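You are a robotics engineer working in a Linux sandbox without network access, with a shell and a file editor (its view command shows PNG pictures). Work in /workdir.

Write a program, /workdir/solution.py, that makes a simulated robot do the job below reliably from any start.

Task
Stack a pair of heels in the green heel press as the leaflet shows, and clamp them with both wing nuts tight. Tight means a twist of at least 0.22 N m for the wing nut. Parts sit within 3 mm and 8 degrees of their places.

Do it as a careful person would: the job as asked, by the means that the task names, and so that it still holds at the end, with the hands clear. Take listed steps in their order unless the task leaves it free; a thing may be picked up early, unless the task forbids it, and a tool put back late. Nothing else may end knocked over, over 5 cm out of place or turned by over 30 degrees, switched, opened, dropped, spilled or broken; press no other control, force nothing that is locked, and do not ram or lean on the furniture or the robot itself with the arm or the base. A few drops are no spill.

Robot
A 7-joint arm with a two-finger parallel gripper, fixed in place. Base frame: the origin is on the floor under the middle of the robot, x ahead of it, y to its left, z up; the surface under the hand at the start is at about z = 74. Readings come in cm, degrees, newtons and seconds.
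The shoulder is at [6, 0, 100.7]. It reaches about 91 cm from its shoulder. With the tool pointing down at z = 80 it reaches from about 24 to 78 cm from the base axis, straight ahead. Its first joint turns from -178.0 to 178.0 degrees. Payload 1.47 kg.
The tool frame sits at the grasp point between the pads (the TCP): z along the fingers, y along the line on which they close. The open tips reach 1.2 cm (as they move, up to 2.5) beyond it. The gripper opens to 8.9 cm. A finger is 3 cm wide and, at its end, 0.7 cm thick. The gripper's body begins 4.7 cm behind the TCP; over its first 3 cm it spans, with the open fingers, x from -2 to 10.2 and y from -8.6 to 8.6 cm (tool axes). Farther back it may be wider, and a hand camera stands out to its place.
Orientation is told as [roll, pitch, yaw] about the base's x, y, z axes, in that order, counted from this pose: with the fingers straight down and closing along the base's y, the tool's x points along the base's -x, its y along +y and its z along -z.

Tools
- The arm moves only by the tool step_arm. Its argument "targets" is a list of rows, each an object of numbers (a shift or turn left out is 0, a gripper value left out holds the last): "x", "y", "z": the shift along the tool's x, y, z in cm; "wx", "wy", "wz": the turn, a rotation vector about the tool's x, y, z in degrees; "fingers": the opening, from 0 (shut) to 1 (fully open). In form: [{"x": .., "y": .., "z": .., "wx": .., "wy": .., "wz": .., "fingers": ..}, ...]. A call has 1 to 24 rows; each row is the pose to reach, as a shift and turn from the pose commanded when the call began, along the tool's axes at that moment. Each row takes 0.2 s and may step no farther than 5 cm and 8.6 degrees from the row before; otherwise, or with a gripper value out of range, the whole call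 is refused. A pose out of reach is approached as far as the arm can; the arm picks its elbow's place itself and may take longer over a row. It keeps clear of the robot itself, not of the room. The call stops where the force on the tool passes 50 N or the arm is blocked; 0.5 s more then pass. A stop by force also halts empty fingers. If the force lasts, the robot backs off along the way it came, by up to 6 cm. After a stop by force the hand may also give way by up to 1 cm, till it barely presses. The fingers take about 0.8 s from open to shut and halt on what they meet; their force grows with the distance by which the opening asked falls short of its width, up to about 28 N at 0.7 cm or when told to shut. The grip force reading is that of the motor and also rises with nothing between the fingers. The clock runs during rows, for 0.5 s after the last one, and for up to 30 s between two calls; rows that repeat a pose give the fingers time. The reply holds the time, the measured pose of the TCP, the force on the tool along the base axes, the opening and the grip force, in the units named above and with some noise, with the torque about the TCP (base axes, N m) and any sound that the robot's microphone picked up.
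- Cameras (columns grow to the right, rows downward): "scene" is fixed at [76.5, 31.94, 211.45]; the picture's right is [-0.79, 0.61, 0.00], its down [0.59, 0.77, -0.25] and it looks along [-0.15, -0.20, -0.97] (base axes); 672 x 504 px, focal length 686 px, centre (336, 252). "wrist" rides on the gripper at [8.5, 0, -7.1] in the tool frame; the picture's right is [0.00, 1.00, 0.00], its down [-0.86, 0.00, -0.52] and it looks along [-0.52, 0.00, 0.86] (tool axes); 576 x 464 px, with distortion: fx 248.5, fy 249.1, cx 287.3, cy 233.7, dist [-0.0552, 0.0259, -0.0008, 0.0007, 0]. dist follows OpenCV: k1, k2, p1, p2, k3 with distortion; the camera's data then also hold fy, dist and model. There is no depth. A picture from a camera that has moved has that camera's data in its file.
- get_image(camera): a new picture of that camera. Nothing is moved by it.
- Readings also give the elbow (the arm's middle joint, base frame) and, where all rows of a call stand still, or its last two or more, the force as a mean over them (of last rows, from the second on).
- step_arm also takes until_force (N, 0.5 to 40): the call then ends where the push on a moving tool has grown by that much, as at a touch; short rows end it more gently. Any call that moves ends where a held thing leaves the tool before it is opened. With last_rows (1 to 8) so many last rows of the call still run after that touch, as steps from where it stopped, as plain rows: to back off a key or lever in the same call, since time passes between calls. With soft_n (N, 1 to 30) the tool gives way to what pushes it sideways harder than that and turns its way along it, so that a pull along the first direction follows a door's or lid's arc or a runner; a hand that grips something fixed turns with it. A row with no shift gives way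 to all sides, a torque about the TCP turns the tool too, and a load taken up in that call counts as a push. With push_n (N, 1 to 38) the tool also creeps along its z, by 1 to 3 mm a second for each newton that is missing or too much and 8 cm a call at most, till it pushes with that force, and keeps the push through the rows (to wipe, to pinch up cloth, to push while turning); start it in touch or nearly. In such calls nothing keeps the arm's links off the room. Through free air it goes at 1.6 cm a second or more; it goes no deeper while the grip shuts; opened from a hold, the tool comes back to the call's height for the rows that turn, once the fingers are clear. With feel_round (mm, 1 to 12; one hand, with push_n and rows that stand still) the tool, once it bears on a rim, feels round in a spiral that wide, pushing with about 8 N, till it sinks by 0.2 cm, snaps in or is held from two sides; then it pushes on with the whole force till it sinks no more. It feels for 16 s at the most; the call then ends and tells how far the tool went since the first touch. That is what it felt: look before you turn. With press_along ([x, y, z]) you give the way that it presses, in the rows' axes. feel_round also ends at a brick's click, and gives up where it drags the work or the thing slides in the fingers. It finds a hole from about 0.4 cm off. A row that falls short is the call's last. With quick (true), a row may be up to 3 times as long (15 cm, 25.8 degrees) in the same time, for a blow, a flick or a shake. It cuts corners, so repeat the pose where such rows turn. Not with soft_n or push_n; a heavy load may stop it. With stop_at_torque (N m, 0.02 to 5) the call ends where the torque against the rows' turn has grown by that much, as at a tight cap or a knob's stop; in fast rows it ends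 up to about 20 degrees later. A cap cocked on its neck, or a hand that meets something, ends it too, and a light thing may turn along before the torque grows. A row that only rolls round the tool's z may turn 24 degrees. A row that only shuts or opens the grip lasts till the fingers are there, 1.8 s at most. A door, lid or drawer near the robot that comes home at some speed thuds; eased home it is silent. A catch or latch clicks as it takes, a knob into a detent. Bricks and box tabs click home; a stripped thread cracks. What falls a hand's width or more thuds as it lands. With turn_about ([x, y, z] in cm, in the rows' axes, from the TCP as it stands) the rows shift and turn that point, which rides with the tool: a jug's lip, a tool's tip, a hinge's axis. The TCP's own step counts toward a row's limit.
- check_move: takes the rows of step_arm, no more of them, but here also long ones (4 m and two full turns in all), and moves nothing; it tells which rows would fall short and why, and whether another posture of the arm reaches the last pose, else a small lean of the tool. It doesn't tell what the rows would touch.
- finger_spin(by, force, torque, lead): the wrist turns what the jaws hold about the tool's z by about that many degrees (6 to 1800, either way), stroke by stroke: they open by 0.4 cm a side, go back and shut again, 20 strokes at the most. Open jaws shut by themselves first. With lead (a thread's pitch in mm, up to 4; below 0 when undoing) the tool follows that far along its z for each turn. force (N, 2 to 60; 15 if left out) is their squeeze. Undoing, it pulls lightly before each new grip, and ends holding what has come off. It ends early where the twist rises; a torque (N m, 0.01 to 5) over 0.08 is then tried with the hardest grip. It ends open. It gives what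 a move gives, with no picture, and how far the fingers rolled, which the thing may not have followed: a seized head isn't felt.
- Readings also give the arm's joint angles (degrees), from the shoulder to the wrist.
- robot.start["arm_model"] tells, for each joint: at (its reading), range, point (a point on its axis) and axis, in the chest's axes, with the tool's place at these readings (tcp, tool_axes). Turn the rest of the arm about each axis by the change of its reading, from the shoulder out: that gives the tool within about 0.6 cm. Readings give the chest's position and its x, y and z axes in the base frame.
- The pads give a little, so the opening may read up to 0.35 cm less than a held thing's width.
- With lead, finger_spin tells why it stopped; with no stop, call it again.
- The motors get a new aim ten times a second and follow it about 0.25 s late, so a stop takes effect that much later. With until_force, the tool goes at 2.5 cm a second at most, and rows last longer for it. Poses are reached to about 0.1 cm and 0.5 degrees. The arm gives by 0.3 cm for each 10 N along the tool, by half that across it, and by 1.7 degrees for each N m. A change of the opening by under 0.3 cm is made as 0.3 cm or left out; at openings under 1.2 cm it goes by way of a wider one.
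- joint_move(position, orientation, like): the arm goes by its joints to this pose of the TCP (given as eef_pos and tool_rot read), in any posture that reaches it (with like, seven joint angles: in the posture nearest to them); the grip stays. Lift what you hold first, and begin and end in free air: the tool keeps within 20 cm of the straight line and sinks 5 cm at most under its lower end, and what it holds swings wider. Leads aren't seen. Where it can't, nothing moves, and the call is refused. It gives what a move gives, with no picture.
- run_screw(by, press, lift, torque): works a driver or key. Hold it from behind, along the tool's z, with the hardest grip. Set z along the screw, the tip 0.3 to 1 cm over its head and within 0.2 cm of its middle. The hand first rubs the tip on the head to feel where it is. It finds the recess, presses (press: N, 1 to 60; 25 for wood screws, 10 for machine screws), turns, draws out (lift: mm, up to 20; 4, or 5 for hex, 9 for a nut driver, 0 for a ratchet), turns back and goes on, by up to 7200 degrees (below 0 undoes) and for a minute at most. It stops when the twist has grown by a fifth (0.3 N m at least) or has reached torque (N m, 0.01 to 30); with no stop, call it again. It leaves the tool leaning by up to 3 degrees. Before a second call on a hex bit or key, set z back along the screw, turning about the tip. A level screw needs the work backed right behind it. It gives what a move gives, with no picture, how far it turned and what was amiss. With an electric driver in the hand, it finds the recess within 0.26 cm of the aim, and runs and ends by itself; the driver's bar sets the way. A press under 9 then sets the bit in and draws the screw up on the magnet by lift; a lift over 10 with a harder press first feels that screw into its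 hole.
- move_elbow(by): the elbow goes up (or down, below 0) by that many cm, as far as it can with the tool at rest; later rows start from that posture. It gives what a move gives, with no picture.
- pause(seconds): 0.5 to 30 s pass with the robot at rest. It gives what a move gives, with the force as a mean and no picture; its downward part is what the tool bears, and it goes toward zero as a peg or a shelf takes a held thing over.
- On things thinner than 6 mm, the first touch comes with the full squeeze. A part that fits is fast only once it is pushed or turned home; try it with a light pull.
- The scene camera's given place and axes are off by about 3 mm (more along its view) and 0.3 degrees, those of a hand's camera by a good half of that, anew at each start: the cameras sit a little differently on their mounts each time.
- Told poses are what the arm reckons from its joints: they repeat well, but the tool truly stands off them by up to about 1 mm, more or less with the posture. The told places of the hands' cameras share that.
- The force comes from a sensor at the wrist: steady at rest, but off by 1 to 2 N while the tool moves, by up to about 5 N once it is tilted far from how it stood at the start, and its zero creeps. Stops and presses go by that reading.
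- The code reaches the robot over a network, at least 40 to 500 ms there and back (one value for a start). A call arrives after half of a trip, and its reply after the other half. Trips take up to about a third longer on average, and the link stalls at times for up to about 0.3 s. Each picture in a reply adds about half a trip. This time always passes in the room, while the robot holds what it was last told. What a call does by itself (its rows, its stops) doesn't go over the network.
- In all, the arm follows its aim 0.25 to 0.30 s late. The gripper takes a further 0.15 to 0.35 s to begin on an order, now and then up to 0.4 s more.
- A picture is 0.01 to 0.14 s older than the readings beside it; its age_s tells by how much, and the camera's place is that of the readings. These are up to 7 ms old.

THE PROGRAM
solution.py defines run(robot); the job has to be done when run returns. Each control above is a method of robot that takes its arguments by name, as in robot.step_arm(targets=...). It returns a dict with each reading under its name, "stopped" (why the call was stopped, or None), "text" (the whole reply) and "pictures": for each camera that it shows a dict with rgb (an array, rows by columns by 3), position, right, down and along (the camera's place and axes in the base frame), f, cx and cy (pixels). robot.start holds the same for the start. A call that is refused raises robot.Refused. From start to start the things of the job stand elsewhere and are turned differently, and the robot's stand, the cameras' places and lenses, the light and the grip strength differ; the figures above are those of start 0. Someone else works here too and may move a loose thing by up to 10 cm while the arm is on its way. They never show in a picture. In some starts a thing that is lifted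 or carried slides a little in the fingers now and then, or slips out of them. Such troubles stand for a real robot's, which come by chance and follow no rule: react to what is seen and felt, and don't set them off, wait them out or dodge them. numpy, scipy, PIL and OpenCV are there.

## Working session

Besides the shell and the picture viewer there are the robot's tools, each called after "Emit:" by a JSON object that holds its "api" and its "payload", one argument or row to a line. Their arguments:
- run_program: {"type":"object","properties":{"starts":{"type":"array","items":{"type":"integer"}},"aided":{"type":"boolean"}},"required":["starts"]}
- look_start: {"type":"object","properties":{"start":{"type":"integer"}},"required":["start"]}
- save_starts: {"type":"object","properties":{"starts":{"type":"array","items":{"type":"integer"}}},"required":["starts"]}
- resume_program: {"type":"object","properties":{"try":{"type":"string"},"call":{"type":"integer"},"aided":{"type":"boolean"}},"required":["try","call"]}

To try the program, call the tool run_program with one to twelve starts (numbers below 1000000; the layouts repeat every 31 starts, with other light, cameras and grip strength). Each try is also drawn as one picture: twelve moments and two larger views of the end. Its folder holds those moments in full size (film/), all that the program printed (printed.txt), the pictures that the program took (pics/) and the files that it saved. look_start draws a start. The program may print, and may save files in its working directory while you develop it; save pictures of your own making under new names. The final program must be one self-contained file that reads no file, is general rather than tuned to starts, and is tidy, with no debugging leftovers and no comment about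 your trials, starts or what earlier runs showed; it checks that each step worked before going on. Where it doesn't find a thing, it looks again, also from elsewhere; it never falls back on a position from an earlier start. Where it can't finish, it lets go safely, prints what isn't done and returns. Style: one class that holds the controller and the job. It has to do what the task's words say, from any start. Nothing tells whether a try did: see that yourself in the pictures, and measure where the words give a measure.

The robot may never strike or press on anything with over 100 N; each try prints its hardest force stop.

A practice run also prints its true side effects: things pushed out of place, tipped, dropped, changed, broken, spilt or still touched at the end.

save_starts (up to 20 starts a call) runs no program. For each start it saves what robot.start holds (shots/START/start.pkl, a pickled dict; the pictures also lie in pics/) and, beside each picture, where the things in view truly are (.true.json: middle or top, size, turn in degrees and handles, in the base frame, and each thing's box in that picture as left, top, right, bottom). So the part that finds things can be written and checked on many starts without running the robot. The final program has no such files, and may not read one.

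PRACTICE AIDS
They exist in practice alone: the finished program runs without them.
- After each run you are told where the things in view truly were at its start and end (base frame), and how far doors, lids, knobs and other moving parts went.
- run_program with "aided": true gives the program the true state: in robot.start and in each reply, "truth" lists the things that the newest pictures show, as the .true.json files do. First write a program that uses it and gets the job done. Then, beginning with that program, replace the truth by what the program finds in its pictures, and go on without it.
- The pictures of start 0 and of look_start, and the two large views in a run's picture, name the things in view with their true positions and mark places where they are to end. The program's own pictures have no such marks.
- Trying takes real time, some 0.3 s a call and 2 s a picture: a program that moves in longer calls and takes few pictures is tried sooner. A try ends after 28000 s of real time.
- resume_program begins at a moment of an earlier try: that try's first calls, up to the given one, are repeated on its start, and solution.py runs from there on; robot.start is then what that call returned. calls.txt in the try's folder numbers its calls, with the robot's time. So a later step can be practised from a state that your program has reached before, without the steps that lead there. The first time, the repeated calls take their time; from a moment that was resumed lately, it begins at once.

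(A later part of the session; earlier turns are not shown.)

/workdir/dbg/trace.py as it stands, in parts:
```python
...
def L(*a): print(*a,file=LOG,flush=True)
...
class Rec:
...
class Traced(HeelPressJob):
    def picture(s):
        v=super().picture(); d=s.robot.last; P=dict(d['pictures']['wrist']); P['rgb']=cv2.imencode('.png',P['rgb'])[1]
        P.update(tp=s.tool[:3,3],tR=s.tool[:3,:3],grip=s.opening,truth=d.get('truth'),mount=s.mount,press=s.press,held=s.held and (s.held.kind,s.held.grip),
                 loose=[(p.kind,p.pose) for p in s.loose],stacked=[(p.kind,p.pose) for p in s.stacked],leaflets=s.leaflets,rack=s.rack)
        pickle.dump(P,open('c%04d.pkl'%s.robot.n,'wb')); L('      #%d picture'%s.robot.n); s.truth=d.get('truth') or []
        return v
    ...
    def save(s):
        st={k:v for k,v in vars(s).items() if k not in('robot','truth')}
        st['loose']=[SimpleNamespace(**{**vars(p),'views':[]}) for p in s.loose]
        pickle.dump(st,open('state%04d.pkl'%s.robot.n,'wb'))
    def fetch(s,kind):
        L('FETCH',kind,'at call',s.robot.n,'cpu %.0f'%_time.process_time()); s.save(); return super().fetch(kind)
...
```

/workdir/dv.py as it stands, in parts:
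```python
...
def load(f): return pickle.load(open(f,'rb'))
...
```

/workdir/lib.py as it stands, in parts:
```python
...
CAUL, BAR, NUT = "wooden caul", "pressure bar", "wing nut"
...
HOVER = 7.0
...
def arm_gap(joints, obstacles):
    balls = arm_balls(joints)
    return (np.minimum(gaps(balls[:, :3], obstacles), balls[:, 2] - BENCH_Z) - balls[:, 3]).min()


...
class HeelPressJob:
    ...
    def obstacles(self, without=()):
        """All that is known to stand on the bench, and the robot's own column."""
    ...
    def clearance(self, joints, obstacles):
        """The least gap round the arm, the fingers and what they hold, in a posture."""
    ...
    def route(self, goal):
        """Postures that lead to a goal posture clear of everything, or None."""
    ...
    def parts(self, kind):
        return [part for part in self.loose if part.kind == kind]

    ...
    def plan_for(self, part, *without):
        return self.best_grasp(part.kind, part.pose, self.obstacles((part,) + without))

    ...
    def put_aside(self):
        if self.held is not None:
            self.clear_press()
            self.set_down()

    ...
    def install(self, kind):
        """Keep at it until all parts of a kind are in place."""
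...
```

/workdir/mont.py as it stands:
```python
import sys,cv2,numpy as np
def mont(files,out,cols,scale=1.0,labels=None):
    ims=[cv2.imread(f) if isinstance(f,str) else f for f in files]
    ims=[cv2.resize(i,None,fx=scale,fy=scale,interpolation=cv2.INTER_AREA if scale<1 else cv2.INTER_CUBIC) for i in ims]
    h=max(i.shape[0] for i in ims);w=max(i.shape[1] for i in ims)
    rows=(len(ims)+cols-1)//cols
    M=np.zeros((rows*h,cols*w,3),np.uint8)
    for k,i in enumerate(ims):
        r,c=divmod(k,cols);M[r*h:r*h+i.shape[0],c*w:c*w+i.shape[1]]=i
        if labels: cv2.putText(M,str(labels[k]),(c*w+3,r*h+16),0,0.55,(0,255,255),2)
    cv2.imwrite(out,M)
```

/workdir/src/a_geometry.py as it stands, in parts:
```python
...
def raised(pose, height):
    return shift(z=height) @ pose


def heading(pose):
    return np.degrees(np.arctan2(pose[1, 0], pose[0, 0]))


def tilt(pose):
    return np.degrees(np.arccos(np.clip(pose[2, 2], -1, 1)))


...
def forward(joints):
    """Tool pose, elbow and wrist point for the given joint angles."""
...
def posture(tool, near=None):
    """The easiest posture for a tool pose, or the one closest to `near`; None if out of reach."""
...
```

```bash
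cd /workdir && cat src/e_grasps.py dbg/trace.py mk.sh dv.py
```

```text
# ----------------------------------------------------------------------------- grasps

HOVER = 7.0
TIP_GAP = 0.08
FLIP_LEAN = 60
SEARCH_OFFSETS = np.r_[[[0, 0]], circle((0, 0), 0.16, 6), circle((0, 0), 0.3, 9)]


def body_points(kind):
    """Points spread over a part, which stand for it when clearance is checked."""
    model = MODELS[kind]
    if kind == NUT:
        return np.concatenate([piece[::2] for piece in model.pieces])
    return np.r_[model.top[::2, :3], model.top[::2, :3] * (1, 1, 0)]


def solids_of(kind, pose):
    return [solid(carry(pose, piece)) for piece in MODELS[kind].pieces]


def pinch(base, yaw, lean, roll, span, low, cost, final=False):
    """A grasp round the origin of `base`, with the lowest point of the pads `low` above it.

    `span` is the part's width between the pads at their first touch.
    A `final` grasp is one that is good enough to mount the part with.
    """
    tip = tip_reach(span)
    tool = hand(yaw, lean) @ turn(X, roll) @ shift(PAD_HALF * np.clip(lean / 36, -1, 1), 0, -tip)
    pads = box((-PAD_HALF, PAD_HALF), (-span / 2 - 0.72, span / 2 + 0.72), (tip,))
    tool = base @ raised(tool, low - carry(tool, pads)[:, 2].min())
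    return SimpleNamespace(tool=tool, span=span, final=final,
                           cost=cost + 0.25 * abs(lean) + 0.5 * abs(roll))


def layer_grasps(kind, pose):
    """Across a heel layer from breast to back, from side to side or from a corner."""
    model = MODELS[kind]
    rim = model.top[:, :2]
    back_centre = np.array([0, BREAST_Y + model.length - model.width / 2])
    ways = [((0, 0), 90, 0), ((0, 0.2), 0, 3)]
    for corner in model.outline[:2]:
        towards = back_centre - corner
        ways.append((back_centre, np.degrees(np.arctan2(towards[1], towards[0])), 8))
    grasps = []
    for (through, way, cost), skew in product(ways, (0, -10, 10, -20, 20)):
        if abs(skew) > 10 and cost < 8:
            continue
        base = shift(*through) @ turn(Z, way + skew)
        local = carry(inverse(base), level(rim, 0))
        touched = local[abs(local[:, 1]) < PAD_HALF + 0.3, 0]
        base = pose @ base @ shift((touched.max() + touched.min()) / 2)
        for yaw, lean in product((-90, 90), (0, 12, 25, 36, 48) if abs(skew) <= 10 else (0,)):
            grasps.append(pinch(base, yaw, lean, 0, np.ptp(touched), TIP_GAP,
                                cost + 0.6 * abs(skew), way == 90 and lean <= 12))
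    return grasps


def bar_grasps(kind, pose):
    """Across the caul or the bar, best a little off its middle, so that one hole stays in view."""
    model = MODELS[kind]
    return [pinch(pose @ turn(Z, yaw) @ shift(along), 0, lean, roll, model.width,
                  model.thickness - 0.72 - 0.02 * abs(roll), 2.5 * abs(along - 2), abs(along) < 5)
            for yaw, along, lean, roll in product((0, 180), (2, 4, 0, -2, -4, 6, -6),
                                                  (0, 12, 25, 36), (0, -7, 7, -14, 14))]


def nut_grasps(pose):
    """By the hub if it stands; if it lies, from so far round that it can be stood up."""
    if tilt(pose) < 45:
        return [pinch(pose, yaw + skew, lean, 0, WING_SPAN if yaw % 180 else 2 * HUB_RADIUS,
                      TIP_GAP if yaw % 180 or lean else 0.3, 0.6 * abs(skew) + yaw % 180 / 20,
                      not (yaw % 180 or lean or skew))
                for yaw, skew, lean in product((0, 90, 180, 270), (0, -12, 12), (0, 15, 30, 45))]
    to_foot = turn(Z, np.degrees(np.arctan2(-pose[1, 2], -pose[0, 2])))
    under = frame(to_foot[:3, :3], pose[:3, 3] - (0, 0, HUB_RADIUS))
    tips, hub = under @ shift(-1.65), under @ shift(-1.1)
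    span = WING_SPAN * np.linalg.norm(pose[:2, 0])
    grasps = [pinch(tips, 0, FLIP_LEAN, 0, span, TIP_GAP, 0, True)]
    for yaw, skew, lean in product((0, 90, 180, 270), (0, -12, 12), (0, 15, 30, 45)):
        base, width, cost = (hub, 2.3, 6) if yaw % 180 else (tips, span, 0)
        grasps.append(pinch(base, yaw + skew, lean, 0, width + 0.04 * abs(skew), TIP_GAP,
                            cost + 0.6 * abs(skew)))
    return grasps


def grasps_for(kind, pose):
    if kind == NUT:
        return nut_grasps(pose)
    return layer_grasps(kind, pose) if kind in LAYERS else bar_grasps(kind, pose)


def finger_gap(tool, opening, obstacles):
    return gaps(carry(tool, finger_probes(opening)), obstacles).min()


def arm_gap(joints, obstacles):
    balls = arm_balls(joints)
    return (np.minimum(gaps(balls[:, :3], obstacles), balls[:, 2] - BENCH_Z) - balls[:, 3]).min()


def working_posture(tool, obstacles, hover=HOVER):
    """A posture for a tool pose that is clear of everything and can be come down to, or None."""
    above = posture(raised(tool, hover))
    joints = None if above is None else posture(tool, above)
    if joints is None or abs(joints - above).max() > 35 or arm_gap(joints, obstacles) < 0.3:
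        return None
    return joints


def entry_height(kind, seat, press):
    """How far above its seat a part meets the tips of its pins or studs."""
    return press[2, 3] + (PIN_TOP if kind in LAYERS else STUD_TOP) - seat[2, 3]




# ======================= debugging wrapper (not part of the final program)
import pickle, traceback, time as _time
np.set_printoptions(suppress=True,precision=2,linewidth=200)
LOG=open('log.txt','w')
def L(*a): print(*a,file=LOG,flush=True)
def PS(p): return '(%.2f %.2f %.2f y%.1f t%.1f)'%(*p[:3,3],heading(p),tilt(p))
class Rec:
    def __init__(s,robot): s._r=robot; s.start=robot.start; s.Refused=robot.Refused; s.n=0; s.truth={}; s.pics=0
    def __getattr__(s,name):
        f=getattr(s._r,name)
        def call(**kw):
            s.n+=1
            try: d=f(**kw)
            except Exception as e: L('   #%d %s REFUSED %s'%(s.n,name,e)); raise
            s.last=d
            if name!='get_image':
                o={k:v for k,v in kw.items() if k not in('targets','position','orientation','like')}
                t=kw.get('targets'); 
                L('      #%d %s %s %s t%.0f %s %s F%s T%s w%.2f %s'%(s.n,name[:4],(len(t),{k:round(v,2) for k,v in t[-1].items() if abs(v)>.02 or k=='fingers'}) if t else '',o or '',d['time'],d['eef_pos'],d['tool_rot'],d['wrist_force'],d['wrist_torque'],d['grip_width'],d['stopped'] or ''))
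            return d
        return call
class Traced(HeelPressJob):
    def picture(s):
        v=super().picture(); d=s.robot.last; P=dict(d['pictures']['wrist']); P['rgb']=cv2.imencode('.png',P['rgb'])[1]
        P.update(tp=s.tool[:3,3],tR=s.tool[:3,:3],grip=s.opening,truth=d.get('truth'),mount=s.mount,press=s.press,held=s.held and (s.held.kind,s.held.grip),
                 loose=[(p.kind,p.pose) for p in s.loose],stacked=[(p.kind,p.pose) for p in s.stacked],leaflets=s.leaflets,rack=s.rack)
        pickle.dump(P,open('c%04d.pkl'%s.robot.n,'wb')); L('      #%d picture'%s.robot.n); s.truth=d.get('truth') or []
        return v
    def err(s,kind,pose):
        m=MODELS[kind]; c=carry(pose,(0,0,1.15) if kind==NUT else (0,BREAST_Y+m.length/2 if kind in LAYERS else 0,m.thickness/2))
        T=[t for t in getattr(s,'truth',[]) if t['name']==kind]
        if not T: return ''
        t=min(T,key=lambda t:np.linalg.norm(c-t['centre'])); return 'err %s yaw %.0f/%s tilt %.0f/%s'%(c-t['centre'],heading(pose),t['yaw'],tilt(pose),t['tilt'])
    def check_grip(s):
        r=super().check_grip(); h=s.held; v=untwist(h.grip@(turn(X,180) if h.kind!=NUT else np.eye(4)))
        L('    grip',h.kind,h.grip[:3,3],'up',h.grip[:3,2],'x',h.grip[:3,0],'shift %.2f'%r,'final',h.final,'agree %.2f'%AG[0],s.err(h.kind,s.tool@h.grip)); return r
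    def close_on(s,part,g):
        L('  grasp',part.kind,PS(part.pose),'tool y%.0f lean %.0f'%(heading(g.tool),180-tilt(g.tool)),'span %.1f open %.1f cost %.0f final %s'%(g.span,g.opening,g.cost,g.final),s.err(part.kind,part.pose)); return super().close_on(part,g)
    def release_at(s,pose,*a):
        L('  set down',PS(pose)); return super().release_at(pose,*a)
    def survey(s):
        L('press',PS(s.press),'mount',untwist(s.mount),'leaflets',[PS(l) for l in s.leaflets]); super().survey()
        L('known',[p.kind[:4] for p in s.loose],'rack',s.rack is not None and PS(s.rack)); cv2.imwrite('bare.png',((s.bare[::-1]+1)*127).astype(np.uint8))
    def save(s):
        st={k:v for k,v in vars(s).items() if k not in('robot','truth')}
        st['loose']=[SimpleNamespace(**{**vars(p),'views':[]}) for p in s.loose]
        pickle.dump(st,open('state%04d.pkl'%s.robot.n,'wb'))
    def fetch(s,kind):
        L('FETCH',kind,'at call',s.robot.n,'cpu %.0f'%_time.process_time()); s.save(); return super().fetch(kind)
AG=[0]; _fih=fit_in_hand
def fit_in_hand(*a):
    r=_fih(*a); AG[0]=r[1]; return r
_mi=Mishap.__init__
def _init(s,m): L('MISHAP',m); _mi(s,m)
Mishap.__init__=_init
def run(robot):
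    job=Traced(Rec(robot))
    try: job.run()
    except Exception: L(traceback.format_exc()); print(traceback.format_exc()[-600:])
    L('END cpu %.0f'%_time.process_time())
#!/bin/bash
# usage: mk.sh [extra files]  -> solution.py
cd /workdir; cat src/[a-z]_*.py "$@" > solution.py; cat src/[a-z]_*.py > lib.py
import pickle,cv2,numpy as np,json,glob,time
from mont import mont
import lib
from lib import *
np.set_printoptions(suppress=True,precision=2,linewidth=200)
def load(f): return pickle.load(open(f,'rb'))
def oldview(f):
    P=load(f); return make_view(P,None,frame(P['tR'],P['tp']),P['grip'])
def draw(view,items,scale=1.5,crop=None,mask=True):
    im=np.clip(255*(view.rgb/255)**.75,0,255).astype(np.uint8)[:,:,::-1].copy()
    if mask:
        e=cv2.morphologyEx(view.usable,cv2.MORPH_GRADIENT,np.ones((2,2))); im[e>0]=(255,0,255)
    x0=y0=0
    if crop is not None:
        c=project(view,np.array(crop[0],float)); r=crop[1]; x0,y0=int(c[0]-r),int(c[1]-r)
        im=cv2.warpAffine(im,np.float32([[1,0,-x0],[0,1,-y0]]),(2*r,2*r))
    im=cv2.resize(im,None,fx=scale,fy=scale,interpolation=cv2.INTER_CUBIC)
    for it in items:
        kind,pose=it[:2]
        e=visible_edges(view,kind,pose); px=(project(view,carry(pose,e[:,:3]))-(x0,y0)+.5)*scale-.5
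        for p in px: cv2.circle(im,tuple(np.round(p*16).astype(int).tolist()),10,(0,255,0),-1,cv2.LINE_AA,4)
        if len(it)>2: cv2.putText(im,it[2],tuple(px.mean(0).astype(int).tolist()),0,.45,(0,255,255),1)
    return im
def start_views(n):
    d=load(f'shots/{n}/start.pkl'); tool=frame(Rotation.from_euler('xyz',d['tool_rot'],degrees=True).as_matrix(),d['eef_pos'])@TOOL_DOWN
    return make_view(d['pictures']['scene']),make_view(d['pictures']['wrist'],None,tool,d['grip_width'])
def truth(n):
    out={}
    for c in('wrist','scene'):
        j=json.load(open(f'shots/{n}/pics/000_{c}.true.json'))
        for t in [v for v in j.values() if isinstance(v,list)][0]: out[(t['name'],tuple(t['centre']))]=t
    return list(out.values())
def views(n,run=9):
    return {t:oldview(f'runs/{run:03d}_start{n}/{t}.pkl') for t in 'p0 p1 p2 p3 p4 s0 s1 s2 s3'.split()}
def calib(n,V):
    P=load(f'runs/009_start{n}/P.pkl')
    sc=[]
    for Q in(P,P@turn(Z,180)):
        Q=fit([V['p0']],PRESS,Q,(1,1,.1,0,0,3),reaches=(9,7,5,3.5,2.5,2)); sc.append((support(V['p0'],PRESS,Q)[0],Q))
    Q=max(sc,key=lambda a:a[0])[1]
    vs=[V[f'p{i}'] for i in range(5)]
    Q=fit(vs,PRESS,Q,(.5,.5,.3,0,0,1),reaches=(6,4,3,2.5,2,2),mount_spread=(.2,.2,.3,.25,.25,.25))
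    m=inverse(vs[0].told)@vs[0].eye
    for v in V.values(): v.eye=v.told@m
    return Q,m,[s for s,_ in sc]
def truth_run(n,run=9):
    out={}
    for f in sorted(glob.glob(f'runs/{run:03d}_start{n}/*.pkl')):
        P=load(f)
        if isinstance(P,dict):
            for t in P.get('truth') or []: out[(t['name'],tuple(t['centre']))]=t
    return list(out.values())
import os
def cached(n):
    f=f'v/cal{n}.pkl'; V=views(n)
    if not os.path.exists(f):
        Q,m,_=calib(n,V); pickle.dump((Q,m,spot_leaflets([start_views(n)[0],V['p0'],V['s0'],V['s3']],Q)),open(f,'wb'))
    Q,m,Ls=load(f)
    for v in V.values():
        v.eye=v.told@m
        for L in Ls: hide(v,carry(L,MODELS[LEAFLET].pieces[0]))
        for p in MODELS[PRESS].pieces[:3]: hide(v,carry(Q,p))
    return V,Q,Ls,truth_run(n)
def centre_of(k,p):
    if k==NUT: return carry(p,(0,0,1.15))
    m=MODELS[k]; return carry(p,(0,BREAST_Y+m.length/2 if k in LAYERS else 0,m.thickness/2))
def cview(f):
    P=load(f); P['rgb']=cv2.imdecode(P['rgb'],1); return make_view(P,P['mount'],frame(P['tR'],P['tp']),P['grip']),P
```

View /workdir/start0/pics/000_scene.png

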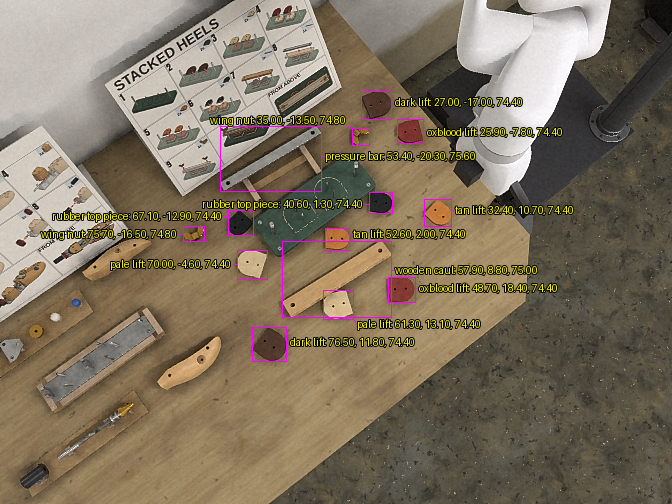

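```bash
cd /workdir/runs/010_start9 && ls | head -30; ls | grep state; grep -n "FETCH" log.txt; awk '/FETCH wooden caul/,0' log.txt | cut -c1-230 | head -120
```

```text
bare.png
c0003.pkl
c0005.pkl
c0007.pkl
c0009.pkl
c0011.pkl
c0013.pkl
c0015.pkl
c0017.pkl
c0019.pkl
c0021.pkl
c0029.pkl
c0034.pkl
c0041.pkl
c0045.pkl
c0053.pkl
c0061.pkl
c0063.pkl
c0065.pkl
c0074.pkl
c0076.pkl
c0084.pkl
c0088.pkl
c0093.pkl
c0098.pkl
c0103.pkl
c0110.pkl
c0113.pkl
c0121.pkl
c0124.pkl
state0019.pkl
state0041.pkl
state0061.pkl
state0074.pkl
state0110.pkl
state0131.pkl
state0167.pkl
state0190.pkl
state0206.pkl
state0229.pkl
state0265.pkl
state0281.pkl
state0304.pkl
state0325.pkl
state0427.pkl
state0466.pkl
state0486.pkl
21:FETCH dark lift at call 19 cpu 13
47:FETCH dark lift at call 41 cpu 15
71:FETCH dark lift at call 61 cpu 18
87:FETCH dark lift at call 74 cpu 21
130:FETCH pale lift at call 110 cpu 23
155:FETCH pale lift at call 131 cpu 24
198:FETCH oxblood lift at call 167 cpu 26
226:FETCH oxblood lift at call 190 cpu 28
246:FETCH oxblood lift at call 206 cpu 31
274:FETCH tan lift at call 229 cpu 33
317:FETCH tan lift at call 265 cpu 34
337:FETCH tan lift at call 281 cpu 37
365:FETCH rubber top piece at call 304 cpu 38
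390:FETCH rubber top piece at call 325 cpu 40
513:FETCH rubber top piece at call 427 cpu 44
560:FETCH wooden caul at call 466 cpu 45
584:FETCH pressure bar at call 486 cpu 47
FETCH wooden caul at call 466 cpu 45
      #467 join   t714 [54.06, -11.3, 85.21] [-0.3, 0.4, 179.9] F[-0.4, -0.2, -0.2] T[0.02, -0.06, 0.0] w5.99 
      #468 picture
  grasp wooden caul (52.11 -11.25 75.27 y-0.2 t0.1) tool y-0 lean 0 span 3.6 open 5.1 cost 31 final True err [ 0.11 -0.05  0.07] yaw -0/180.0 tilt 0/0
      #469 step (3, {'x': 0.02, 'y': -0.03, 'z': 3.47, 'wx': -0.41, 'wy': -0.41, 'wz': 0.07, 'fingers': 0.57})  t717 [54.09, -11.13, 81.79] [0.2, -0.2, 179.9] F[-0.9, -0.1, -0.3] T[0.01, -0.13, 0.0] w5.11 
      #470 step (1, {'fingers': 0.57})  t718 [54.08, -11.13, 81.8] [0.2, -0.2, 179.9] F[-1.0, -0.2, -0.6] T[0.02, -0.15, 0.0] w5.11 
      #471 step (10, {'x': 0.04, 'y': 0.11, 'z': 3.26, 'wx': 0.09, 'wy': 0.19, 'wz': 0.07}) {'until_force': 4} t721 [54.13, -11.31, 78.55] [0.2, -0.2, 179.9] F[-0.8, -0.2, -0.5] T[0.01, -0.12, 0.01] w5.11 
      #472 step (2, {'x': -0.02, 'y': -0.06, 'z': 0.31, 'wx': 0.09, 'wy': 0.19, 'wz': 0.07})  t722 [54.11, -11.2, 78.2] [0.2, 0.3, 179.9] F[-0.7, -0.3, -0.4] T[0.04, -0.1, 0.01] w5.11 
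      #473 step (1, {'fingers': 0.0})  t724 [54.13, -11.27, 78.24] [0.0, 0.3, 179.9] F[-0.3, -0.1, -0.4] T[0.0, -0.04, 0.0] w3.60 
      #474 step (4, {'x': 0.02, 'z': -4.5})  t725 [54.09, -11.22, 82.73] [-0.1, 0.3, 179.9] F[-0.8, 0.2, -1.0] T[-0.03, -0.14, 0.0] w3.60 
      #475 picture
    grip wooden caul [-2.02  0.02  2.98] up [ 0. -0. -1.] x [1. 0. 0.] shift 0.07 final True agree 0.85 err [ 0.08 -0.03  0.04] yaw -0/180.0 tilt 0/0
      #476 join   t727 [54.17, -1.52, 91.79] [0.0, 0.4, 180.0] F[-0.4, 0.1, -1.0] T[-0.02, -0.08, 0.0] w3.60 
      #477 join   t728 [54.12, -1.55, 87.73] [-0.1, 0.3, 179.9] F[-0.8, 0.3, -1.3] T[-0.06, -0.12, 0.01] w3.60 
      #478 step (2, {'z': 1.19, 'wx': -0.03, 'wy': -0.09, 'wz': -0.02})  t729 [54.1, -1.53, 86.56] [-0.1, 0.3, 179.9] F[-0.9, 0.1, -0.8] T[-0.03, -0.14, 0.01] w3.60 
      #479 picture
    grip wooden caul [-2.06  0.01  3.  ] up [ 0. -0. -1.] x [1. 0. 0.] shift 0.06 final True agree 0.83 err [ 0.06 -0.03  0.05] yaw -0/180.0 tilt 0/0
      #480 step (2, {'x': 0.06, 'z': 0.45, 'wx': -0.03, 'wy': -0.22, 'wz': -0.05})  t730 [54.2, -1.52, 86.16] [0.0, -0.1, 179.9] F[-0.6, -0.3, -1.2] T[0.04, -0.1, 0.01] w3.60 
      #481 step (15, {'x': -0.04, 'z': 1.1, 'wx': 0.07, 'wy': 0.18, 'wz': -0.05}) {'until_force': 3} t734 [54.18, -1.47, 85.02] [0.0, -0.1, 179.9] F[-0.4, -0.1, -1.4] T[0.0, -0.07, 0.0] w3.60 
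      #482 step (7, {'y': 0.06, 'z': 1.96, 'wx': 0.07, 'wy': 0.18, 'wz': -0.05}) {'until_force': 14} t736 [54.13, -1.55, 83.01] [-0.1, 0.3, 179.9] F[-0.6, -0.1, -1.0] T[0.0, -0.09, 0.0] w3.60 
      #483 step (11, {'z': 0.95}) {'until_force': 9} t739 [54.2, -1.55, 82.64] [0.0, 0.3, 179.9] F[-0.9, -0.1, 0.2] T[0.0, -0.09, 0.01] w3.60 stopped in row 11: the force on the tool changed by as much as was asked; the commanded 
      #484 step (1, {'fingers': 0.55})  t740 [54.21, -1.55, 82.64] [0.0, 0.3, 179.9] F[-0.8, -0.1, -0.3] T[0.0, -0.12, 0.01] w4.91 
      #485 step (6, {'x': 0.04, 'z': -7.0})  t742 [54.24, -1.53, 89.64] [0.0, 0.4, 179.9] F[-0.6, -0.3, -0.7] T[0.03, -0.09, 0.01] w4.91 
      #486 picture
FETCH pressure bar at call 486 cpu 47
      #487 join   t744 [54.11, -17.14, 84.91] [6.7, -0.2, 179.9] F[-0.8, 0.0, -0.4] T[-0.02, -0.11, 0.02] w4.91 
      #488 picture
  grasp pressure bar (52.12 -17.36 75.28 y-0.0 t1.0) tool y-0 lean 1 span 2.0 open 3.5 cost 3 final True err [ 0.11 -0.06  0.08] yaw -0/-180.0 tilt 1/0
      #489 step (3, {'y': -0.23, 'z': 3.48, 'wx': 5.74, 'wy': 0.44, 'wz': -0.04, 'fingers': 0.39})  t746 [54.09, -17.29, 81.41] [1.3, 0.7, 180.0] F[-0.4, -0.1, -0.5] T[0.0, -0.06, 0.01] w3.53 
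      #490 step (1, {'fingers': 0.39})  t747 [54.09, -17.28, 81.43] [1.4, 0.7, 180.0] F[-0.6, -0.3, -0.5] T[0.03, -0.09, 0.02] w3.53 
      #491 step (10, {'x': -0.02, 'y': -0.04, 'z': 3.2, 'wx': 0.44, 'wy': -0.46, 'wz': 0.02}) {'until_force': 4} t750 [54.15, -17.26, 78.17] [0.9, 0.2, 180.0] F[-0.5, -0.2, -0.2] T[0.02, -0.08, 0.02] w3.53 
      #492 step (2, {'x': -0.05, 'y': 0.06, 'z': 0.24, 'wx': -0.06, 'wy': 0.04, 'wz': 0.03})  t751 [54.04, -17.37, 77.98] [0.9, 0.2, 180.0] F[-0.5, -0.1, -0.6] T[-0.01, -0.08, 0.01] w3.53 
      #493 step (1, {'fingers': 0.0})  t752 [54.05, -17.36, 77.99] [0.9, 0.2, 180.0] F[-0.4, 0.0, -0.6] T[0.01, -0.07, 0.01] w2.00 
      #494 step (4, {'y': 0.07, 'z': -4.5})  t754 [54.12, -17.37, 82.48] [0.9, 0.3, 180.0] F[-1.0, 0.0, -3.7] T[-0.02, -0.21, 0.01] w2.00 
      #495 picture
    grip pressure bar [-1.93  0.02  2.69] up [ 0.  0. -1.] x [1. 0. 0.] shift 0.13 final True agree 0.85 err [ 0.1  -0.02  0.08] yaw -0/180.0 tilt 1/0
      #496 join   t757 [54.04, -1.58, 91.41] [0.2, 0.4, -179.9] F[-0.6, 0.0, -3.4] T[-0.02, -0.14, 0.0] w2.00 
      #497 join   t758 [54.06, -1.57, 87.54] [0.2, 0.3, -179.9] F[-1.3, 0.0, -2.9] T[0.0, -0.25, 0.0] w2.00 
      #498 step (2, {'x': -0.04, 'y': -0.06, 'z': 1.28, 'wx': 0.05, 'wy': -0.08, 'wz': 0.09})  t760 [54.02, -1.47, 86.19] [0.2, 0.2, -179.9] F[-0.9, -0.1, -3.6] T[0.02, -0.19, 0.0] w2.00 
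      #499 picture
    grip pressure bar [-1.97  0.02  2.71] up [ 0.    0.01 -1.  ] x [1. 0. 0.] shift 0.06 final True agree 0.88 err [0.06 0.   0.07] yaw 0/-180.0 tilt 0/1
      #500 step (2, {'x': 0.05, 'y': 0.04, 'z': 0.37, 'wx': -0.11, 'wy': -0.1, 'wz': 0.19})  t761 [54.06, -1.48, 85.8] [0.2, -0.1, 179.6] F[-0.8, -0.1, -3.2] T[0.01, -0.16, 0.0] w2.00 
      #501 step (14, {'y': 0.03, 'z': 1.03, 'wx': -0.11, 'wy': 0.2, 'wz': -0.31}) {'until_force': 3} t764 [54.09, -1.48, 84.81] [0.2, 0.0, -179.9] F[-0.8, -0.2, -3.0] T[0.02, -0.19, 0.02] w2.00 
      #502 step (4, {'y': 0.03, 'z': 0.84, 'wx': -0.11, 'wy': 0.1, 'wz': 0.19}) {'until_force': 14} t766 [54.11, -1.57, 83.96] [0.4, 0.3, 180.0] F[-0.8, 0.2, -3.1] T[-0.04, -0.17, 0.0] w2.00 
      #503 step (11, {'z': 0.99}) {'until_force': 9} t769 [54.07, -1.57, 83.57] [0.4, 0.0, 180.0] F[-1.1, 0.1, -1.4] T[-0.01, 0.04, 0.01] w2.00 stopped in row 10: the force on the tool changed by as much as was asked; the commande
      #504 step (1, {'fingers': 0.37})  t770 [54.09, -1.57, 83.58] [0.4, 0.1, 180.0] F[-0.8, -0.1, -0.3] T[0.0, -0.1, 0.01] w3.28 
      #505 step (6, {'y': 0.05, 'z': -7.0})  t772 [54.06, -1.52, 90.55] [0.3, 0.4, 180.0] F[-0.5, -0.1, -0.5] T[0.0, -0.07, 0.0] w3.28 
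      #506 picture
END cpu 49
```

```bash
cd /workdir/runs/010_start9 && grep -E "^press|FETCH|'until_force': 3\}|    grip" log.txt | sed -E "s/#([0-9]+) step \([0-9]+, \{[^}]*\}\) \{'until_force': 3\}/#\1 in/; s/stopped in row ([0-9]+).*/STOP \1/; s/ T\[[^]]*\]//; s/final True //" | cut -c1-170 | head -75
```

```text
press (52.11 -1.54 74.06 y179.8 t0.0) mount [-0.15  0.    0.01 -0.01  0.31 -0.04] leaflets ['(52.68 -20.00 74.02 y179.7 t0.0)', '(106.05 -20.44 74.00 y179.1 t0.0)']
FETCH dark lift at call 19 cpu 13
    grip dark lift [-0.03 -0.56  2.27] up [-0.01 -0.   -1.  ] x [-1.    0.    0.01] shift 0.07 agree 0.84 err [ 0.01 -0.11 -0.06] yaw -120/-120.0 tilt 1/0
    grip dark lift [ 0.09 -0.58  2.25] up [-0.01 -0.   -1.  ] x [-1.   -0.    0.01] shift 0.14 agree 0.74 err [ 0.06 -0.01  0.02] yaw 180/180.0 tilt 0/1
      #36 in t59 [48.01, -2.03, 81.26] [-0.3, -0.1, -179.8] F[-0.3, -0.4, 0.5] w5.80 
FETCH dark lift at call 41 cpu 15
    grip dark lift [-0.76 -0.08  2.36] up [ 0.42  0.   -0.91] x [ 0.66 -0.68  0.3 ] shift 0.09 final False agree 0.78 err [ 0.1  -0.07  0.02] yaw 169/169.0 tilt 0/0
FETCH dark lift at call 61 cpu 18
FETCH dark lift at call 74 cpu 21
    grip dark lift [-0.02 -0.62  2.29] up [-0.02 -0.   -1.  ] x [-1.    0.    0.02] shift 0.09 agree 0.85 err [0.03 0.   0.01] yaw 163/163.0 tilt 1/0
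    grip dark lift [-0.03 -0.57  2.28] up [-0.01 -0.   -1.  ] x [-1.    0.    0.01] shift 0.07 agree 0.78 err [ 0.    0.01 -0.01] yaw 180/-180.0 tilt 0/1
      #90 in t150 [56.16, -1.99, 81.63] [-0.2, -1.2, 179.3] F[-1.6, -0.3, -0.5] w5.80 STOP 12
    grip dark lift [-0.07 -0.58  2.29] up [-0.01 -0.   -1.  ] x [-1.    0.    0.01] shift 0.04 agree 0.81 err [-0.01 -0.01 -0.05] yaw 180/-180.0 tilt 0/1
      #95 in t155 [56.37, -1.98, 81.83] [-0.2, -0.7, 179.3] F[-0.7, -0.4, 0.5] w5.80 STOP 7
    grip dark lift [-0.02 -0.58  2.3 ] up [-0.01 -0.   -1.  ] x [-1.    0.    0.01] shift 0.05 agree 0.81 err [ 0.06  0.03 -0.07] yaw 180/180.0 tilt 0/1
      #100 in t161 [56.28, -1.9, 81.77] [-0.1, -1.0, 179.8] F[-0.6, -0.3, 0.2] w5.80 STOP 10
    grip dark lift [-0.03 -0.58  2.31] up [-0.02 -0.   -1.  ] x [-1.    0.    0.02] shift 0.03 agree 0.76 err [ 0.04 -0.01 -0.01] yaw 180/179.0 tilt 1/0
      #105 in t168 [56.11, -1.93, 81.29] [0.0, -1.0, 179.8] F[-0.2, -3.1, 0.4] w5.80 
FETCH pale lift at call 110 cpu 23
    grip pale lift [-0.01 -0.4   2.27] up [-0.02 -0.   -1.  ] x [-1.   -0.01  0.02] shift 0.13 agree 0.88 err [ 0.05 -0.06  0.08] yaw -147/-147.0 tilt 1/0
    grip pale lift [ 0.06 -0.43  2.27] up [-0.03  0.   -1.  ] x [-1.   -0.01  0.03] shift 0.08 agree 0.87 err [ 0.08 -0.04  0.05] yaw 180/-179.0 tilt 0/1
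      #126 in t201 [48.12, -1.84, 81.22] [-0.1, -1.4, -179.8] F[-0.6, -0.1, -0.2] w5.47 
FETCH pale lift at call 131 cpu 24
    grip pale lift [-0.01 -0.42  2.26] up [-0.02 -0.01 -1.  ] x [-0.99 -0.17  0.02] shift 0.18 agree 0.83 err [ 0.09 -0.02  0.01] yaw 40/40.0 tilt 1/0
    grip pale lift [-0.   -0.27  2.25] up [-0.01 -0.02 -1.  ] x [-0.99 -0.17  0.01] shift 0.15 agree 0.71 err [ 0.1  -0.   -0.02] yaw -180/-180.0 tilt 1/1
      #147 in t239 [56.16, -1.75, 81.62] [-1.0, -0.6, -170.8] F[-1.1, -0.2, -0.2] w5.76 STOP 12
    grip pale lift [ 0.01 -0.3   2.27] up [-0.01 -0.02 -1.  ] x [-0.99 -0.16  0.01] shift 0.04 agree 0.72 err [0.1  0.03 0.01] yaw -180/-180.0 tilt 0/1
      #152 in t245 [56.4, -1.77, 81.84] [-1.0, -0.6, -170.7] F[-0.2, -0.3, 0.3] w5.76 STOP 10
    grip pale lift [ 0.01 -0.26  2.27] up [-0.01 -0.01 -1.  ] x [-0.99 -0.16  0.01] shift 0.04 agree 0.72 err [ 0.05 -0.01 -0.02] yaw 180/180.0 tilt 0/1
      #157 in t251 [56.22, -1.66, 81.71] [-1.0, -0.7, -170.8] F[-0.8, -1.5, 0.2] w5.76 STOP 10
    grip pale lift [ 0.   -0.3   2.26] up [-0.01 -0.01 -1.  ] x [-0.99 -0.16  0.01] shift 0.05 agree 0.72 err [ 0.08 -0.05 -0.02] yaw 180/180.0 tilt 0/1
      #162 in t258 [56.11, -1.67, 81.27] [-0.9, -0.6, -170.8] F[0.1, -3.0, 0.7] w5.76 
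FETCH oxblood lift at call 167 cpu 26
    grip oxblood lift [-0.61 -0.25  2.49] up [ 0.2  -0.   -0.98] x [-0.97 -0.16 -0.2 ] shift 0.17 agree 0.73 err [ 0.11 -0.04  0.03] yaw -22/-22.0 tilt 0/0
    grip oxblood lift [-0.46 -0.16  2.5 ] up [ 0.18 -0.01 -0.98] x [-0.97 -0.17 -0.17] shift 0.21 agree 0.83 err [ 0.07 -0.02  0.05] yaw 180/180.0 tilt 1/1
    grip oxblood lift [-0.49 -0.18  2.51] up [ 0.19 -0.01 -0.98] x [-0.97 -0.17 -0.19] shift 0.08 agree 0.78 err [0.04 0.01 0.01] yaw 180/180.0 tilt 1/2
      #185 in t298 [56.1, -1.68, 81.53] [-0.9, 11.0, -170.7] F[-0.6, -0.5, -0.4] w5.40 
FETCH oxblood lift at call 190 cpu 28
    grip oxblood lift [-1.05  0.31  2.46] up [ 0.36 -0.02 -0.93] x [ 0.93 -0.    0.36] shift 0.35 final False agree 0.70 err [ 0.04 -0.05  0.05] yaw -9/-9.0 tilt 4/0
FETCH oxblood lift at call 206 cpu 31
    grip oxblood lift [-0.03 -0.35  2.24] up [-0.03 -0.   -1.  ] x [-1.    0.    0.03] shift 0.23 agree 0.82 err [ 0.03 -0.08  0.12] yaw -16/-15.0 tilt 2/0
    grip oxblood lift [ 0.1  -0.31  2.28] up [-0.02 -0.   -1.  ] x [-1.    0.01  0.02] shift 0.15 agree 0.89 err [0.12 0.05 0.08] yaw 180/180.0 tilt 1/2
    grip oxblood lift [ 0.09 -0.28  2.27] up [-0.02 -0.   -1.  ] x [-1.    0.01  0.02] shift 0.04 agree 0.90 err [0.1  0.04 0.09] yaw 180/180.0 tilt 0/2
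      #224 in t365 [48.03, -1.72, 81.29] [-0.6, -0.7, 179.3] F[-0.8, -0.7, -0.3] w5.20 
FETCH tan lift at call 229 cpu 33
    grip tan lift [ 0.07 -0.09  2.46] up [-0.02 -0.   -1.  ] x [-1.   -0.    0.02] shift 0.14 agree 0.87 err [ 0.12 -0.02  0.09] yaw -175/-175.0 tilt 2/0
    grip tan lift [ 0.02 -0.11  2.41] up [-0.02 -0.   -1.  ] x [-1.    0.    0.02] shift 0.09 agree 0.89 err [ 0.1  -0.    0.06] yaw -180/-180.0 tilt 0/2
      #245 in t397 [56.15, -1.5, 81.81] [-0.1, -1.4, -180.0] F[-1.2, -0.8, -0.7] w4.88 STOP 11
    grip tan lift [ 0.05 -0.12  2.4 ] up [-0.03 -0.   -1.  ] x [-1.   -0.    0.03] shift 0.04 agree 0.90 err [ 0.07 -0.02  0.07] yaw 180/180.0 tilt 1/1
      #250 in t403 [56.19, -1.57, 81.86] [-0.1, -1.4, -180.0] F[-1.1, -0.2, -0.6] w4.88 STOP 11
    grip tan lift [ 0.08 -0.12  2.39] up [-0.02 -0.   -1.  ] x [-1.   -0.    0.02] shift 0.03 agree 0.90 err [0.12 0.01 0.03] yaw 180/180.0 tilt 0/2
      #255 in t409 [56.2, -1.49, 81.87] [-0.1, -1.4, -180.0] F[-1.2, -0.6, -0.1] w4.88 STOP 9
    grip tan lift [ 0.06 -0.13  2.36] up [-0.02 -0.   -1.  ] x [-1.    0.    0.02] shift 0.04 agree 0.90 err [0.06 0.02 0.11] yaw 180/179.0 tilt 0/2
      #260 in t416 [56.1, -1.5, 81.34] [-0.6, -1.5, -179.9] F[-0.7, -0.8, -0.7] w4.88 
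FETCH tan lift at call 265 cpu 34
    grip tan lift [-1.32 -0.18  2.54] up [ 0.44  0.01 -0.9 ] x [-0.9  -0.01 -0.44] shift 0.17 final False agree 0.70 err [ 0.14 -0.06 -0.03] yaw -10/-10.0 tilt 1/0
FETCH tan lift at call 281 cpu 37
    grip tan lift [-0.06 -0.21  2.43] up [-0.03  0.   -1.  ] x [-1.   -0.    0.03] shift 0.12 agree 0.92 err [ 0.08 -0.08  0.02] yaw -15/-15.0 tilt 2/1
    grip tan lift [ 0.08 -0.13  2.38] up [-0.02 -0.   -1.  ] x [-1.    0.    0.02] shift 0.18 agree 0.86 err [ 0.08 -0.04  0.01] yaw 180/180.0 tilt 0/2
    grip tan lift [ 0.07 -0.14  2.36] up [-0.03 -0.01 -1.  ] x [-1.    0.01  0.03] shift 0.04 agree 0.88 err [0.12 0.05 0.06] yaw -180/-180.0 tilt 0/1
      #299 in t480 [48.11, -1.57, 81.33] [-0.5, -1.9, 179.3] F[-0.9, -0.3, -0.5] w4.88 
FETCH rubber top piece at call 304 cpu 38
    grip rubber top piece [ 0.02 -0.04  2.34] up [-0.05  0.   -1.  ] x [-1.   -0.01  0.05] shift 0.23 agree 0.74 err [-0.02 -0.04  0.13] yaw -69/-68.0 tilt 3/0
    grip rubber top piece [ 0.11 -0.01  2.39] up [-0.04 -0.   -1.  ] x [-1.   -0.01  0.04] shift 0.15 agree 0.78 err [0.11 0.02 0.11] yaw 179/-180.0 tilt 1/3
      #320 in t514 [56.06, -1.44, 81.34] [-0.1, -2.0, -179.4] F[-0.9, -0.3, -0.6] w4.68 
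FETCH rubber top piece at call 325 cpu 40
    grip rubber top piece [-0.09  0.02  2.5 ] up [-0.01  0.01 -1.  ] x [-0.98 -0.19  0.01] shift 0.21 agree 0.88 err [ 0.22  0.07 -0.12] yaw 40/41.0 tilt 1/0
    grip rubber top piece [-0.06  0.1   2.51] up [-0.    0.01 -1.  ] x [-0.98 -0.19  0.  ] shift 0.10 agree 0.84 err [-0.07 -0.05 -0.17] yaw 180/-179.0 tilt 1/1
      #341 in t548 [48.12, -1.27, 81.91] [0.8, 0.0, -169.3] F[-1.1, 0.2, -0.1] w4.81 STOP 10
    grip rubber top piece [-0.14  0.12  2.51] up [-0.01  0.01 -1.  ] x [-0.98 -0.18  0.  ] shift 0.08 agree 0.86 err [-0.19 -0.07 -0.11] yaw 179/-179.0 tilt 0/1
      #346 in t554 [48.33, -1.24, 81.92] [0.7, -0.2, -169.3] F[-1.1, -0.4, -0.2] w4.81 STOP 9
    grip rubber top piece [-0.1   0.13  2.53] up [-0.    0.02 -1.  ] x [-0.98 -0.18 -0.  ] shift 0.07 agree 0.80 err [-0.07 -0.05 -0.2 ] yaw -180/-179.0 tilt 1/1
      #351 in t561 [48.23, -1.12, 81.94] [1.2, -0.2, -170.1] F[-0.9, 0.0, 0.0] w4.81 STOP 11
    grip rubber top piece [-0.11  0.09  2.55] up [ 0.    0.01 -1.  ] x [-0.98 -0.18 -0.01] shift 0.06 agree 0.82 err [-0.15 -0.05 -0.19] yaw 180/-179.0 tilt 1/1
      #356 in t567 [48.12, -1.18, 81.89] [0.7, 0.1, -169.8] F[-0.9, -0.4, 0.1] w4.81 STOP 10
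```

```bash
cd /workdir && cat >> dbg/trace.py <<'EOF'
def resumed(robot,path):
    job=Traced(Rec(robot)); st=pickle.load(open(path,'rb'))
    for k in('tool','joints','opening','force','torque'): st.pop(k,None)
    vars(job).update(st); job.robot.n=int(path[-8:-4]); return job
def guarded(f):
    try: f()
    except Exception: L(traceback.format_exc()); print(traceback.format_exc()[-600:])
EOF
cat > dbg/e1.py <<'EOF'
def run(robot):
    job=resumed(robot,'/workdir/runs/010_start9/state0486.pkl')
    def go():
        job.install(BAR)
        for i in range(4):
            job.fetch(NUT)
            g=job.held.grip
            if g[2,2]<-.98 and abs(g[0,0])>.9: break
            job.put_aside()
        job.picture(); job.save(); L('saved',job.robot.n)
    guarded(go)
EOF
./mk.sh dbg/trace.py dbg/e1.py; sed -n 484,490p runs/010_start9/calls.txt
```

```text
484 740.4 s step_arm
485 742.2 s step_arm
486 742.4 s get_image
487 744.3 s joint_move
488 744.5 s get_image
489 746.3 s step_arm
490 747.2 s step_arm
```

Emit:
{"api": "resume_program", "payload": {
  "try": "010_start9",
  "call": 486,
  "aided": true
}}

```text
start 9: the program ran to its end; ended at 772 s after 20 calls; force stops 0; side effects: none; picture: runs/011_start9/film.png
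truly, at the start (base frame, cm): dark lift middle [69.3, 3.5, 74.4], turned -120.0 degrees; dark lift middle [29.3, -2.2, 74.4], turned 169.0 degrees; pale lift middle [37.3, 19.0, 74.4], turned 39.0 degrees; pale lift middle [67.9, 15.9, 74.4], turned -147.0 degrees; oxblood lift middle [33.8, -14.3, 74.4], turned -22.0 degrees; oxblood lift middle [84.6, -5.0, 74.4], turned -9.0 degrees; tan lift middle [41.4, 9.6, 74.4], turned -174.0 degrees; tan lift middle [31.6, 7.6, 74.4], turned -10.0 degrees; rubber top piece middle [72.7, -9.3, 74.4], turned 40.0 degrees; rubber top piece middle [53.9, 19.5, 74.4], turned -68.0 degrees; wooden caul middle [52.0, -11.2, 75.8], turned 180.0 degrees; pressure bar middle [52.0, -17.3, 75.6], turned 180.0 degrees; wing nut middle [76.0, -15.1, 74.8], turned -1.0 degrees; wing nut middle [25.8, -21.8, 74.8], turned -80.0 degrees; leaflet middle [52.0, -29.6, 87.3], turned 180.0 degrees; bar rest middle [52.0, -14.0, 74.6], turned 180.0 degrees
truly, at the end (base frame, cm): dark lift middle [48.1, -2.0, 76.0], turned 180.0 degrees; dark lift middle [56.0, -1.9, 76.0], turned 180.0 degrees; pale lift middle [56.0, -1.8, 76.8], turned 180.0 degrees; pale lift middle [48.1, -1.9, 76.8], turned -180.0 degrees; oxblood lift middle [56.0, -1.7, 77.6], turned 180.0 degrees; oxblood lift middle [48.1, -1.7, 77.6], turned -180.0 degrees; tan lift middle [56.0, -1.5, 78.4], turned 180.0 degrees; tan lift middle [48.1, -1.5, 78.4], turned -180.0 degrees; rubber top piece middle [48.0, -1.4, 79.2], turned -179.0 degrees; rubber top piece middle [56.0, -1.5, 79.2], turned 180.0 degrees; wooden caul middle [52.1, -1.6, 80.2], turned -180.0 degrees; pressure bar middle [52.1, -1.5, 81.2], turned 180.0 degrees; wing nut middle [76.0, -15.1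, 74.8], turned -1.0 degrees; wing nut middle [25.8, -21.8, 74.8], turned -80.0 degrees; bar rest middle [52.0, -14.0, 74.6], turned 180.0 degrees; leaflet middle [52.0, -29.6, 87.3], turned 180.0 degrees
              ~~~~~~~~~~~~~^^^^^^
  File "solution.py", line 1517, in fetch
    self.take(min(plans, key=lambda plan: plan[0].cost if plan[0] else 1e3)[1])
    ~~~~~~~~~^^^^^^^^^^^^^^^^^^^^^^^^^^^^^^^^^^^^^^^^^^^^^^^^^^^^^^^^^^^^^^^^^^
  File "solution.py", line 1508, in take
    self.pick(part)
    ~~~~~~~~~^^^^^^
  File "solution.py", line 1386, in pick
    self.travel(posture(hover, grasp.joints))
    ~~~~~~~~~~~^^^^^^^^^^^^^^^^^^^^^^^^^^^^^^
  File "solution.py", line 1148, in travel
    raise Mishap("there is no clear way for the arm")
<run_path>.Mishap: there is no clear way for the arm
```

```bash
cd /workdir && ls runs/011_start9 | grep state; cat >> dv.py <<'EOF'
def job_from(f):
    j=HeelPressJob.__new__(HeelPressJob); vars(j).update(load(f)); return j
def PS(p): return '(%.2f %.2f %.2f y%.1f t%.1f)'%(*p[:3,3],heading(p),tilt(p))
EOF
cat > t8.py <<'EOF'
from dv import *
j=job_from('runs/011_start9/state0506.pkl')
ob=j.obstacles()
print(j.joints)
for p in j.parts(NUT):
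    g=j.plan_for(p); print(PS(p.pose),g and (PS(g.tool),g.cost,g.final,g.joints,g.opening))
    if g:
        h=posture(raised(g.tool,HOVER),g.joints); print(h,j.clearance(h,ob),j.route(h))
        tool=forward(h)[0]
        for hh in (4,8,14,22,30): print(hh,posture(raised(tool,hh),h))
EOF
python3 t8.py
```

```text
state0486.pkl
state0506.pkl
[-10.5   6.6   9.  119.8  -1.4  53.8  -0.2]
(27.03 -21.77 74.80 y-80.3 t89.8) ('(24.11 -22.26 76.63 y9.7 t120.0)', np.float64(36.416718856073075), True, array([-103.37,   45.23,   -1.73,  145.3 , -108.13,  -57.32,  -12.  ]), np.float64(5.891144377827531))
[-100.2    29.84   -3.73  149.42 -113.11  -62.02    0.  ] 4.237453137799164 None
4 [-102.63   21.2    -0.5   149.96 -117.02  -63.89    9.  ]
8 [-105.86   13.12    3.86  149.43 -120.04  -66.92   18.  ]
14 [-102.34    2.47    1.9   146.8  -122.24  -73.83   30.  ]
22 [-105.69   -7.71    6.92  139.59 -123.36  -83.08   45.  ]
30 [ -91.03  -43.67   -5.16  142.76   54.32   97.2  -105.  ]
(76.19 -14.03 74.80 y-1.0 t90.0) ('(76.16 -15.67 76.81 y-91.0 t165.0)', np.float64(44.94016910073546), False, array([ -8.71,  66.24,   0.96,  48.1 , -17.47,  64.75,  90.  ]), np.float64(5.893955508097581))
[ -7.2   61.58  -2.01  45.24 -13.81  71.79  87.  ] 5.4924756604135645 [array([ -7.2 ,  61.58,  -2.01,  45.24, -13.81,  71.79,  87.  ])]
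4 [ -9.08  61.22   3.34  39.4  -18.22  78.26  87.  ]
8 None
14 None
22 None
30 None
```

```bash
cd /workdir && cat > t8.py <<'EOF'
from dv import *
j=job_from('runs/011_start9/state0506.pkl')
ob=j.obstacles()
p=j.parts(NUT)[0]; g=j.plan_for(p); h=posture(raised(g.tool,HOVER),g.joints)
a=posture(raised(j.tool,22),j.joints); b=posture(raised(forward(h)[0],22),h)
for q in np.linspace(a,b,11): print(q,forward(q)[0][:3,3],'%.1f %.1f'%(j.clearance(q,ob),arm_gap(q,ob)))
EOF
python3 t8.py
```

```text
[-36.09   2.74  35.6   88.39  -1.69  89.49   0.  ] [ 54.26  -1.49 112.45] 13.6 13.1
[-43.05   1.69  32.73  93.51 -13.86  72.23   4.5 ] [ 57.9  -14.81 112.8 ] 13.7 13.2
[-50.01   0.65  29.86  98.63 -26.03  54.97   9.  ] [ 58.44 -26.73 114.77] 9.4 11.1
[-56.97  -0.4   27.   103.75 -38.19  37.72  13.5 ] [ 56.97 -35.82 117.11] 0.6 4.3
[-63.93  -1.44  24.13 108.87 -50.36  20.46  18.  ] [ 54.43 -41.63 118.49] -5.1 -0.8
[-70.89  -2.49  21.26 113.99 -62.53   3.21  22.5 ] [ 51.27 -44.35 118.06] -8.0 -3.6
[-77.85  -3.53  18.39 119.11 -74.69 -14.05  27.  ] [ 47.4  -44.29 115.68] -8.1 -4.3
[-84.81  -4.57  15.53 124.23 -86.86 -31.31  31.5 ] [ 42.61 -41.71 111.99] -5.5 -3.2
[-91.77  -5.62  12.66 129.35 -99.03 -48.56  36.  ] [ 36.88 -36.81 108.23] -2.2 -2.7
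[ -98.73   -6.66    9.79  134.47 -111.19  -65.82   40.5 ] [ 30.53 -30.05 105.75] -1.4 -1.9
[-105.69   -7.71    6.92  139.59 -123.36  -83.08   45.  ] [ 24.11 -22.26 105.63] 3.8 3.3
```

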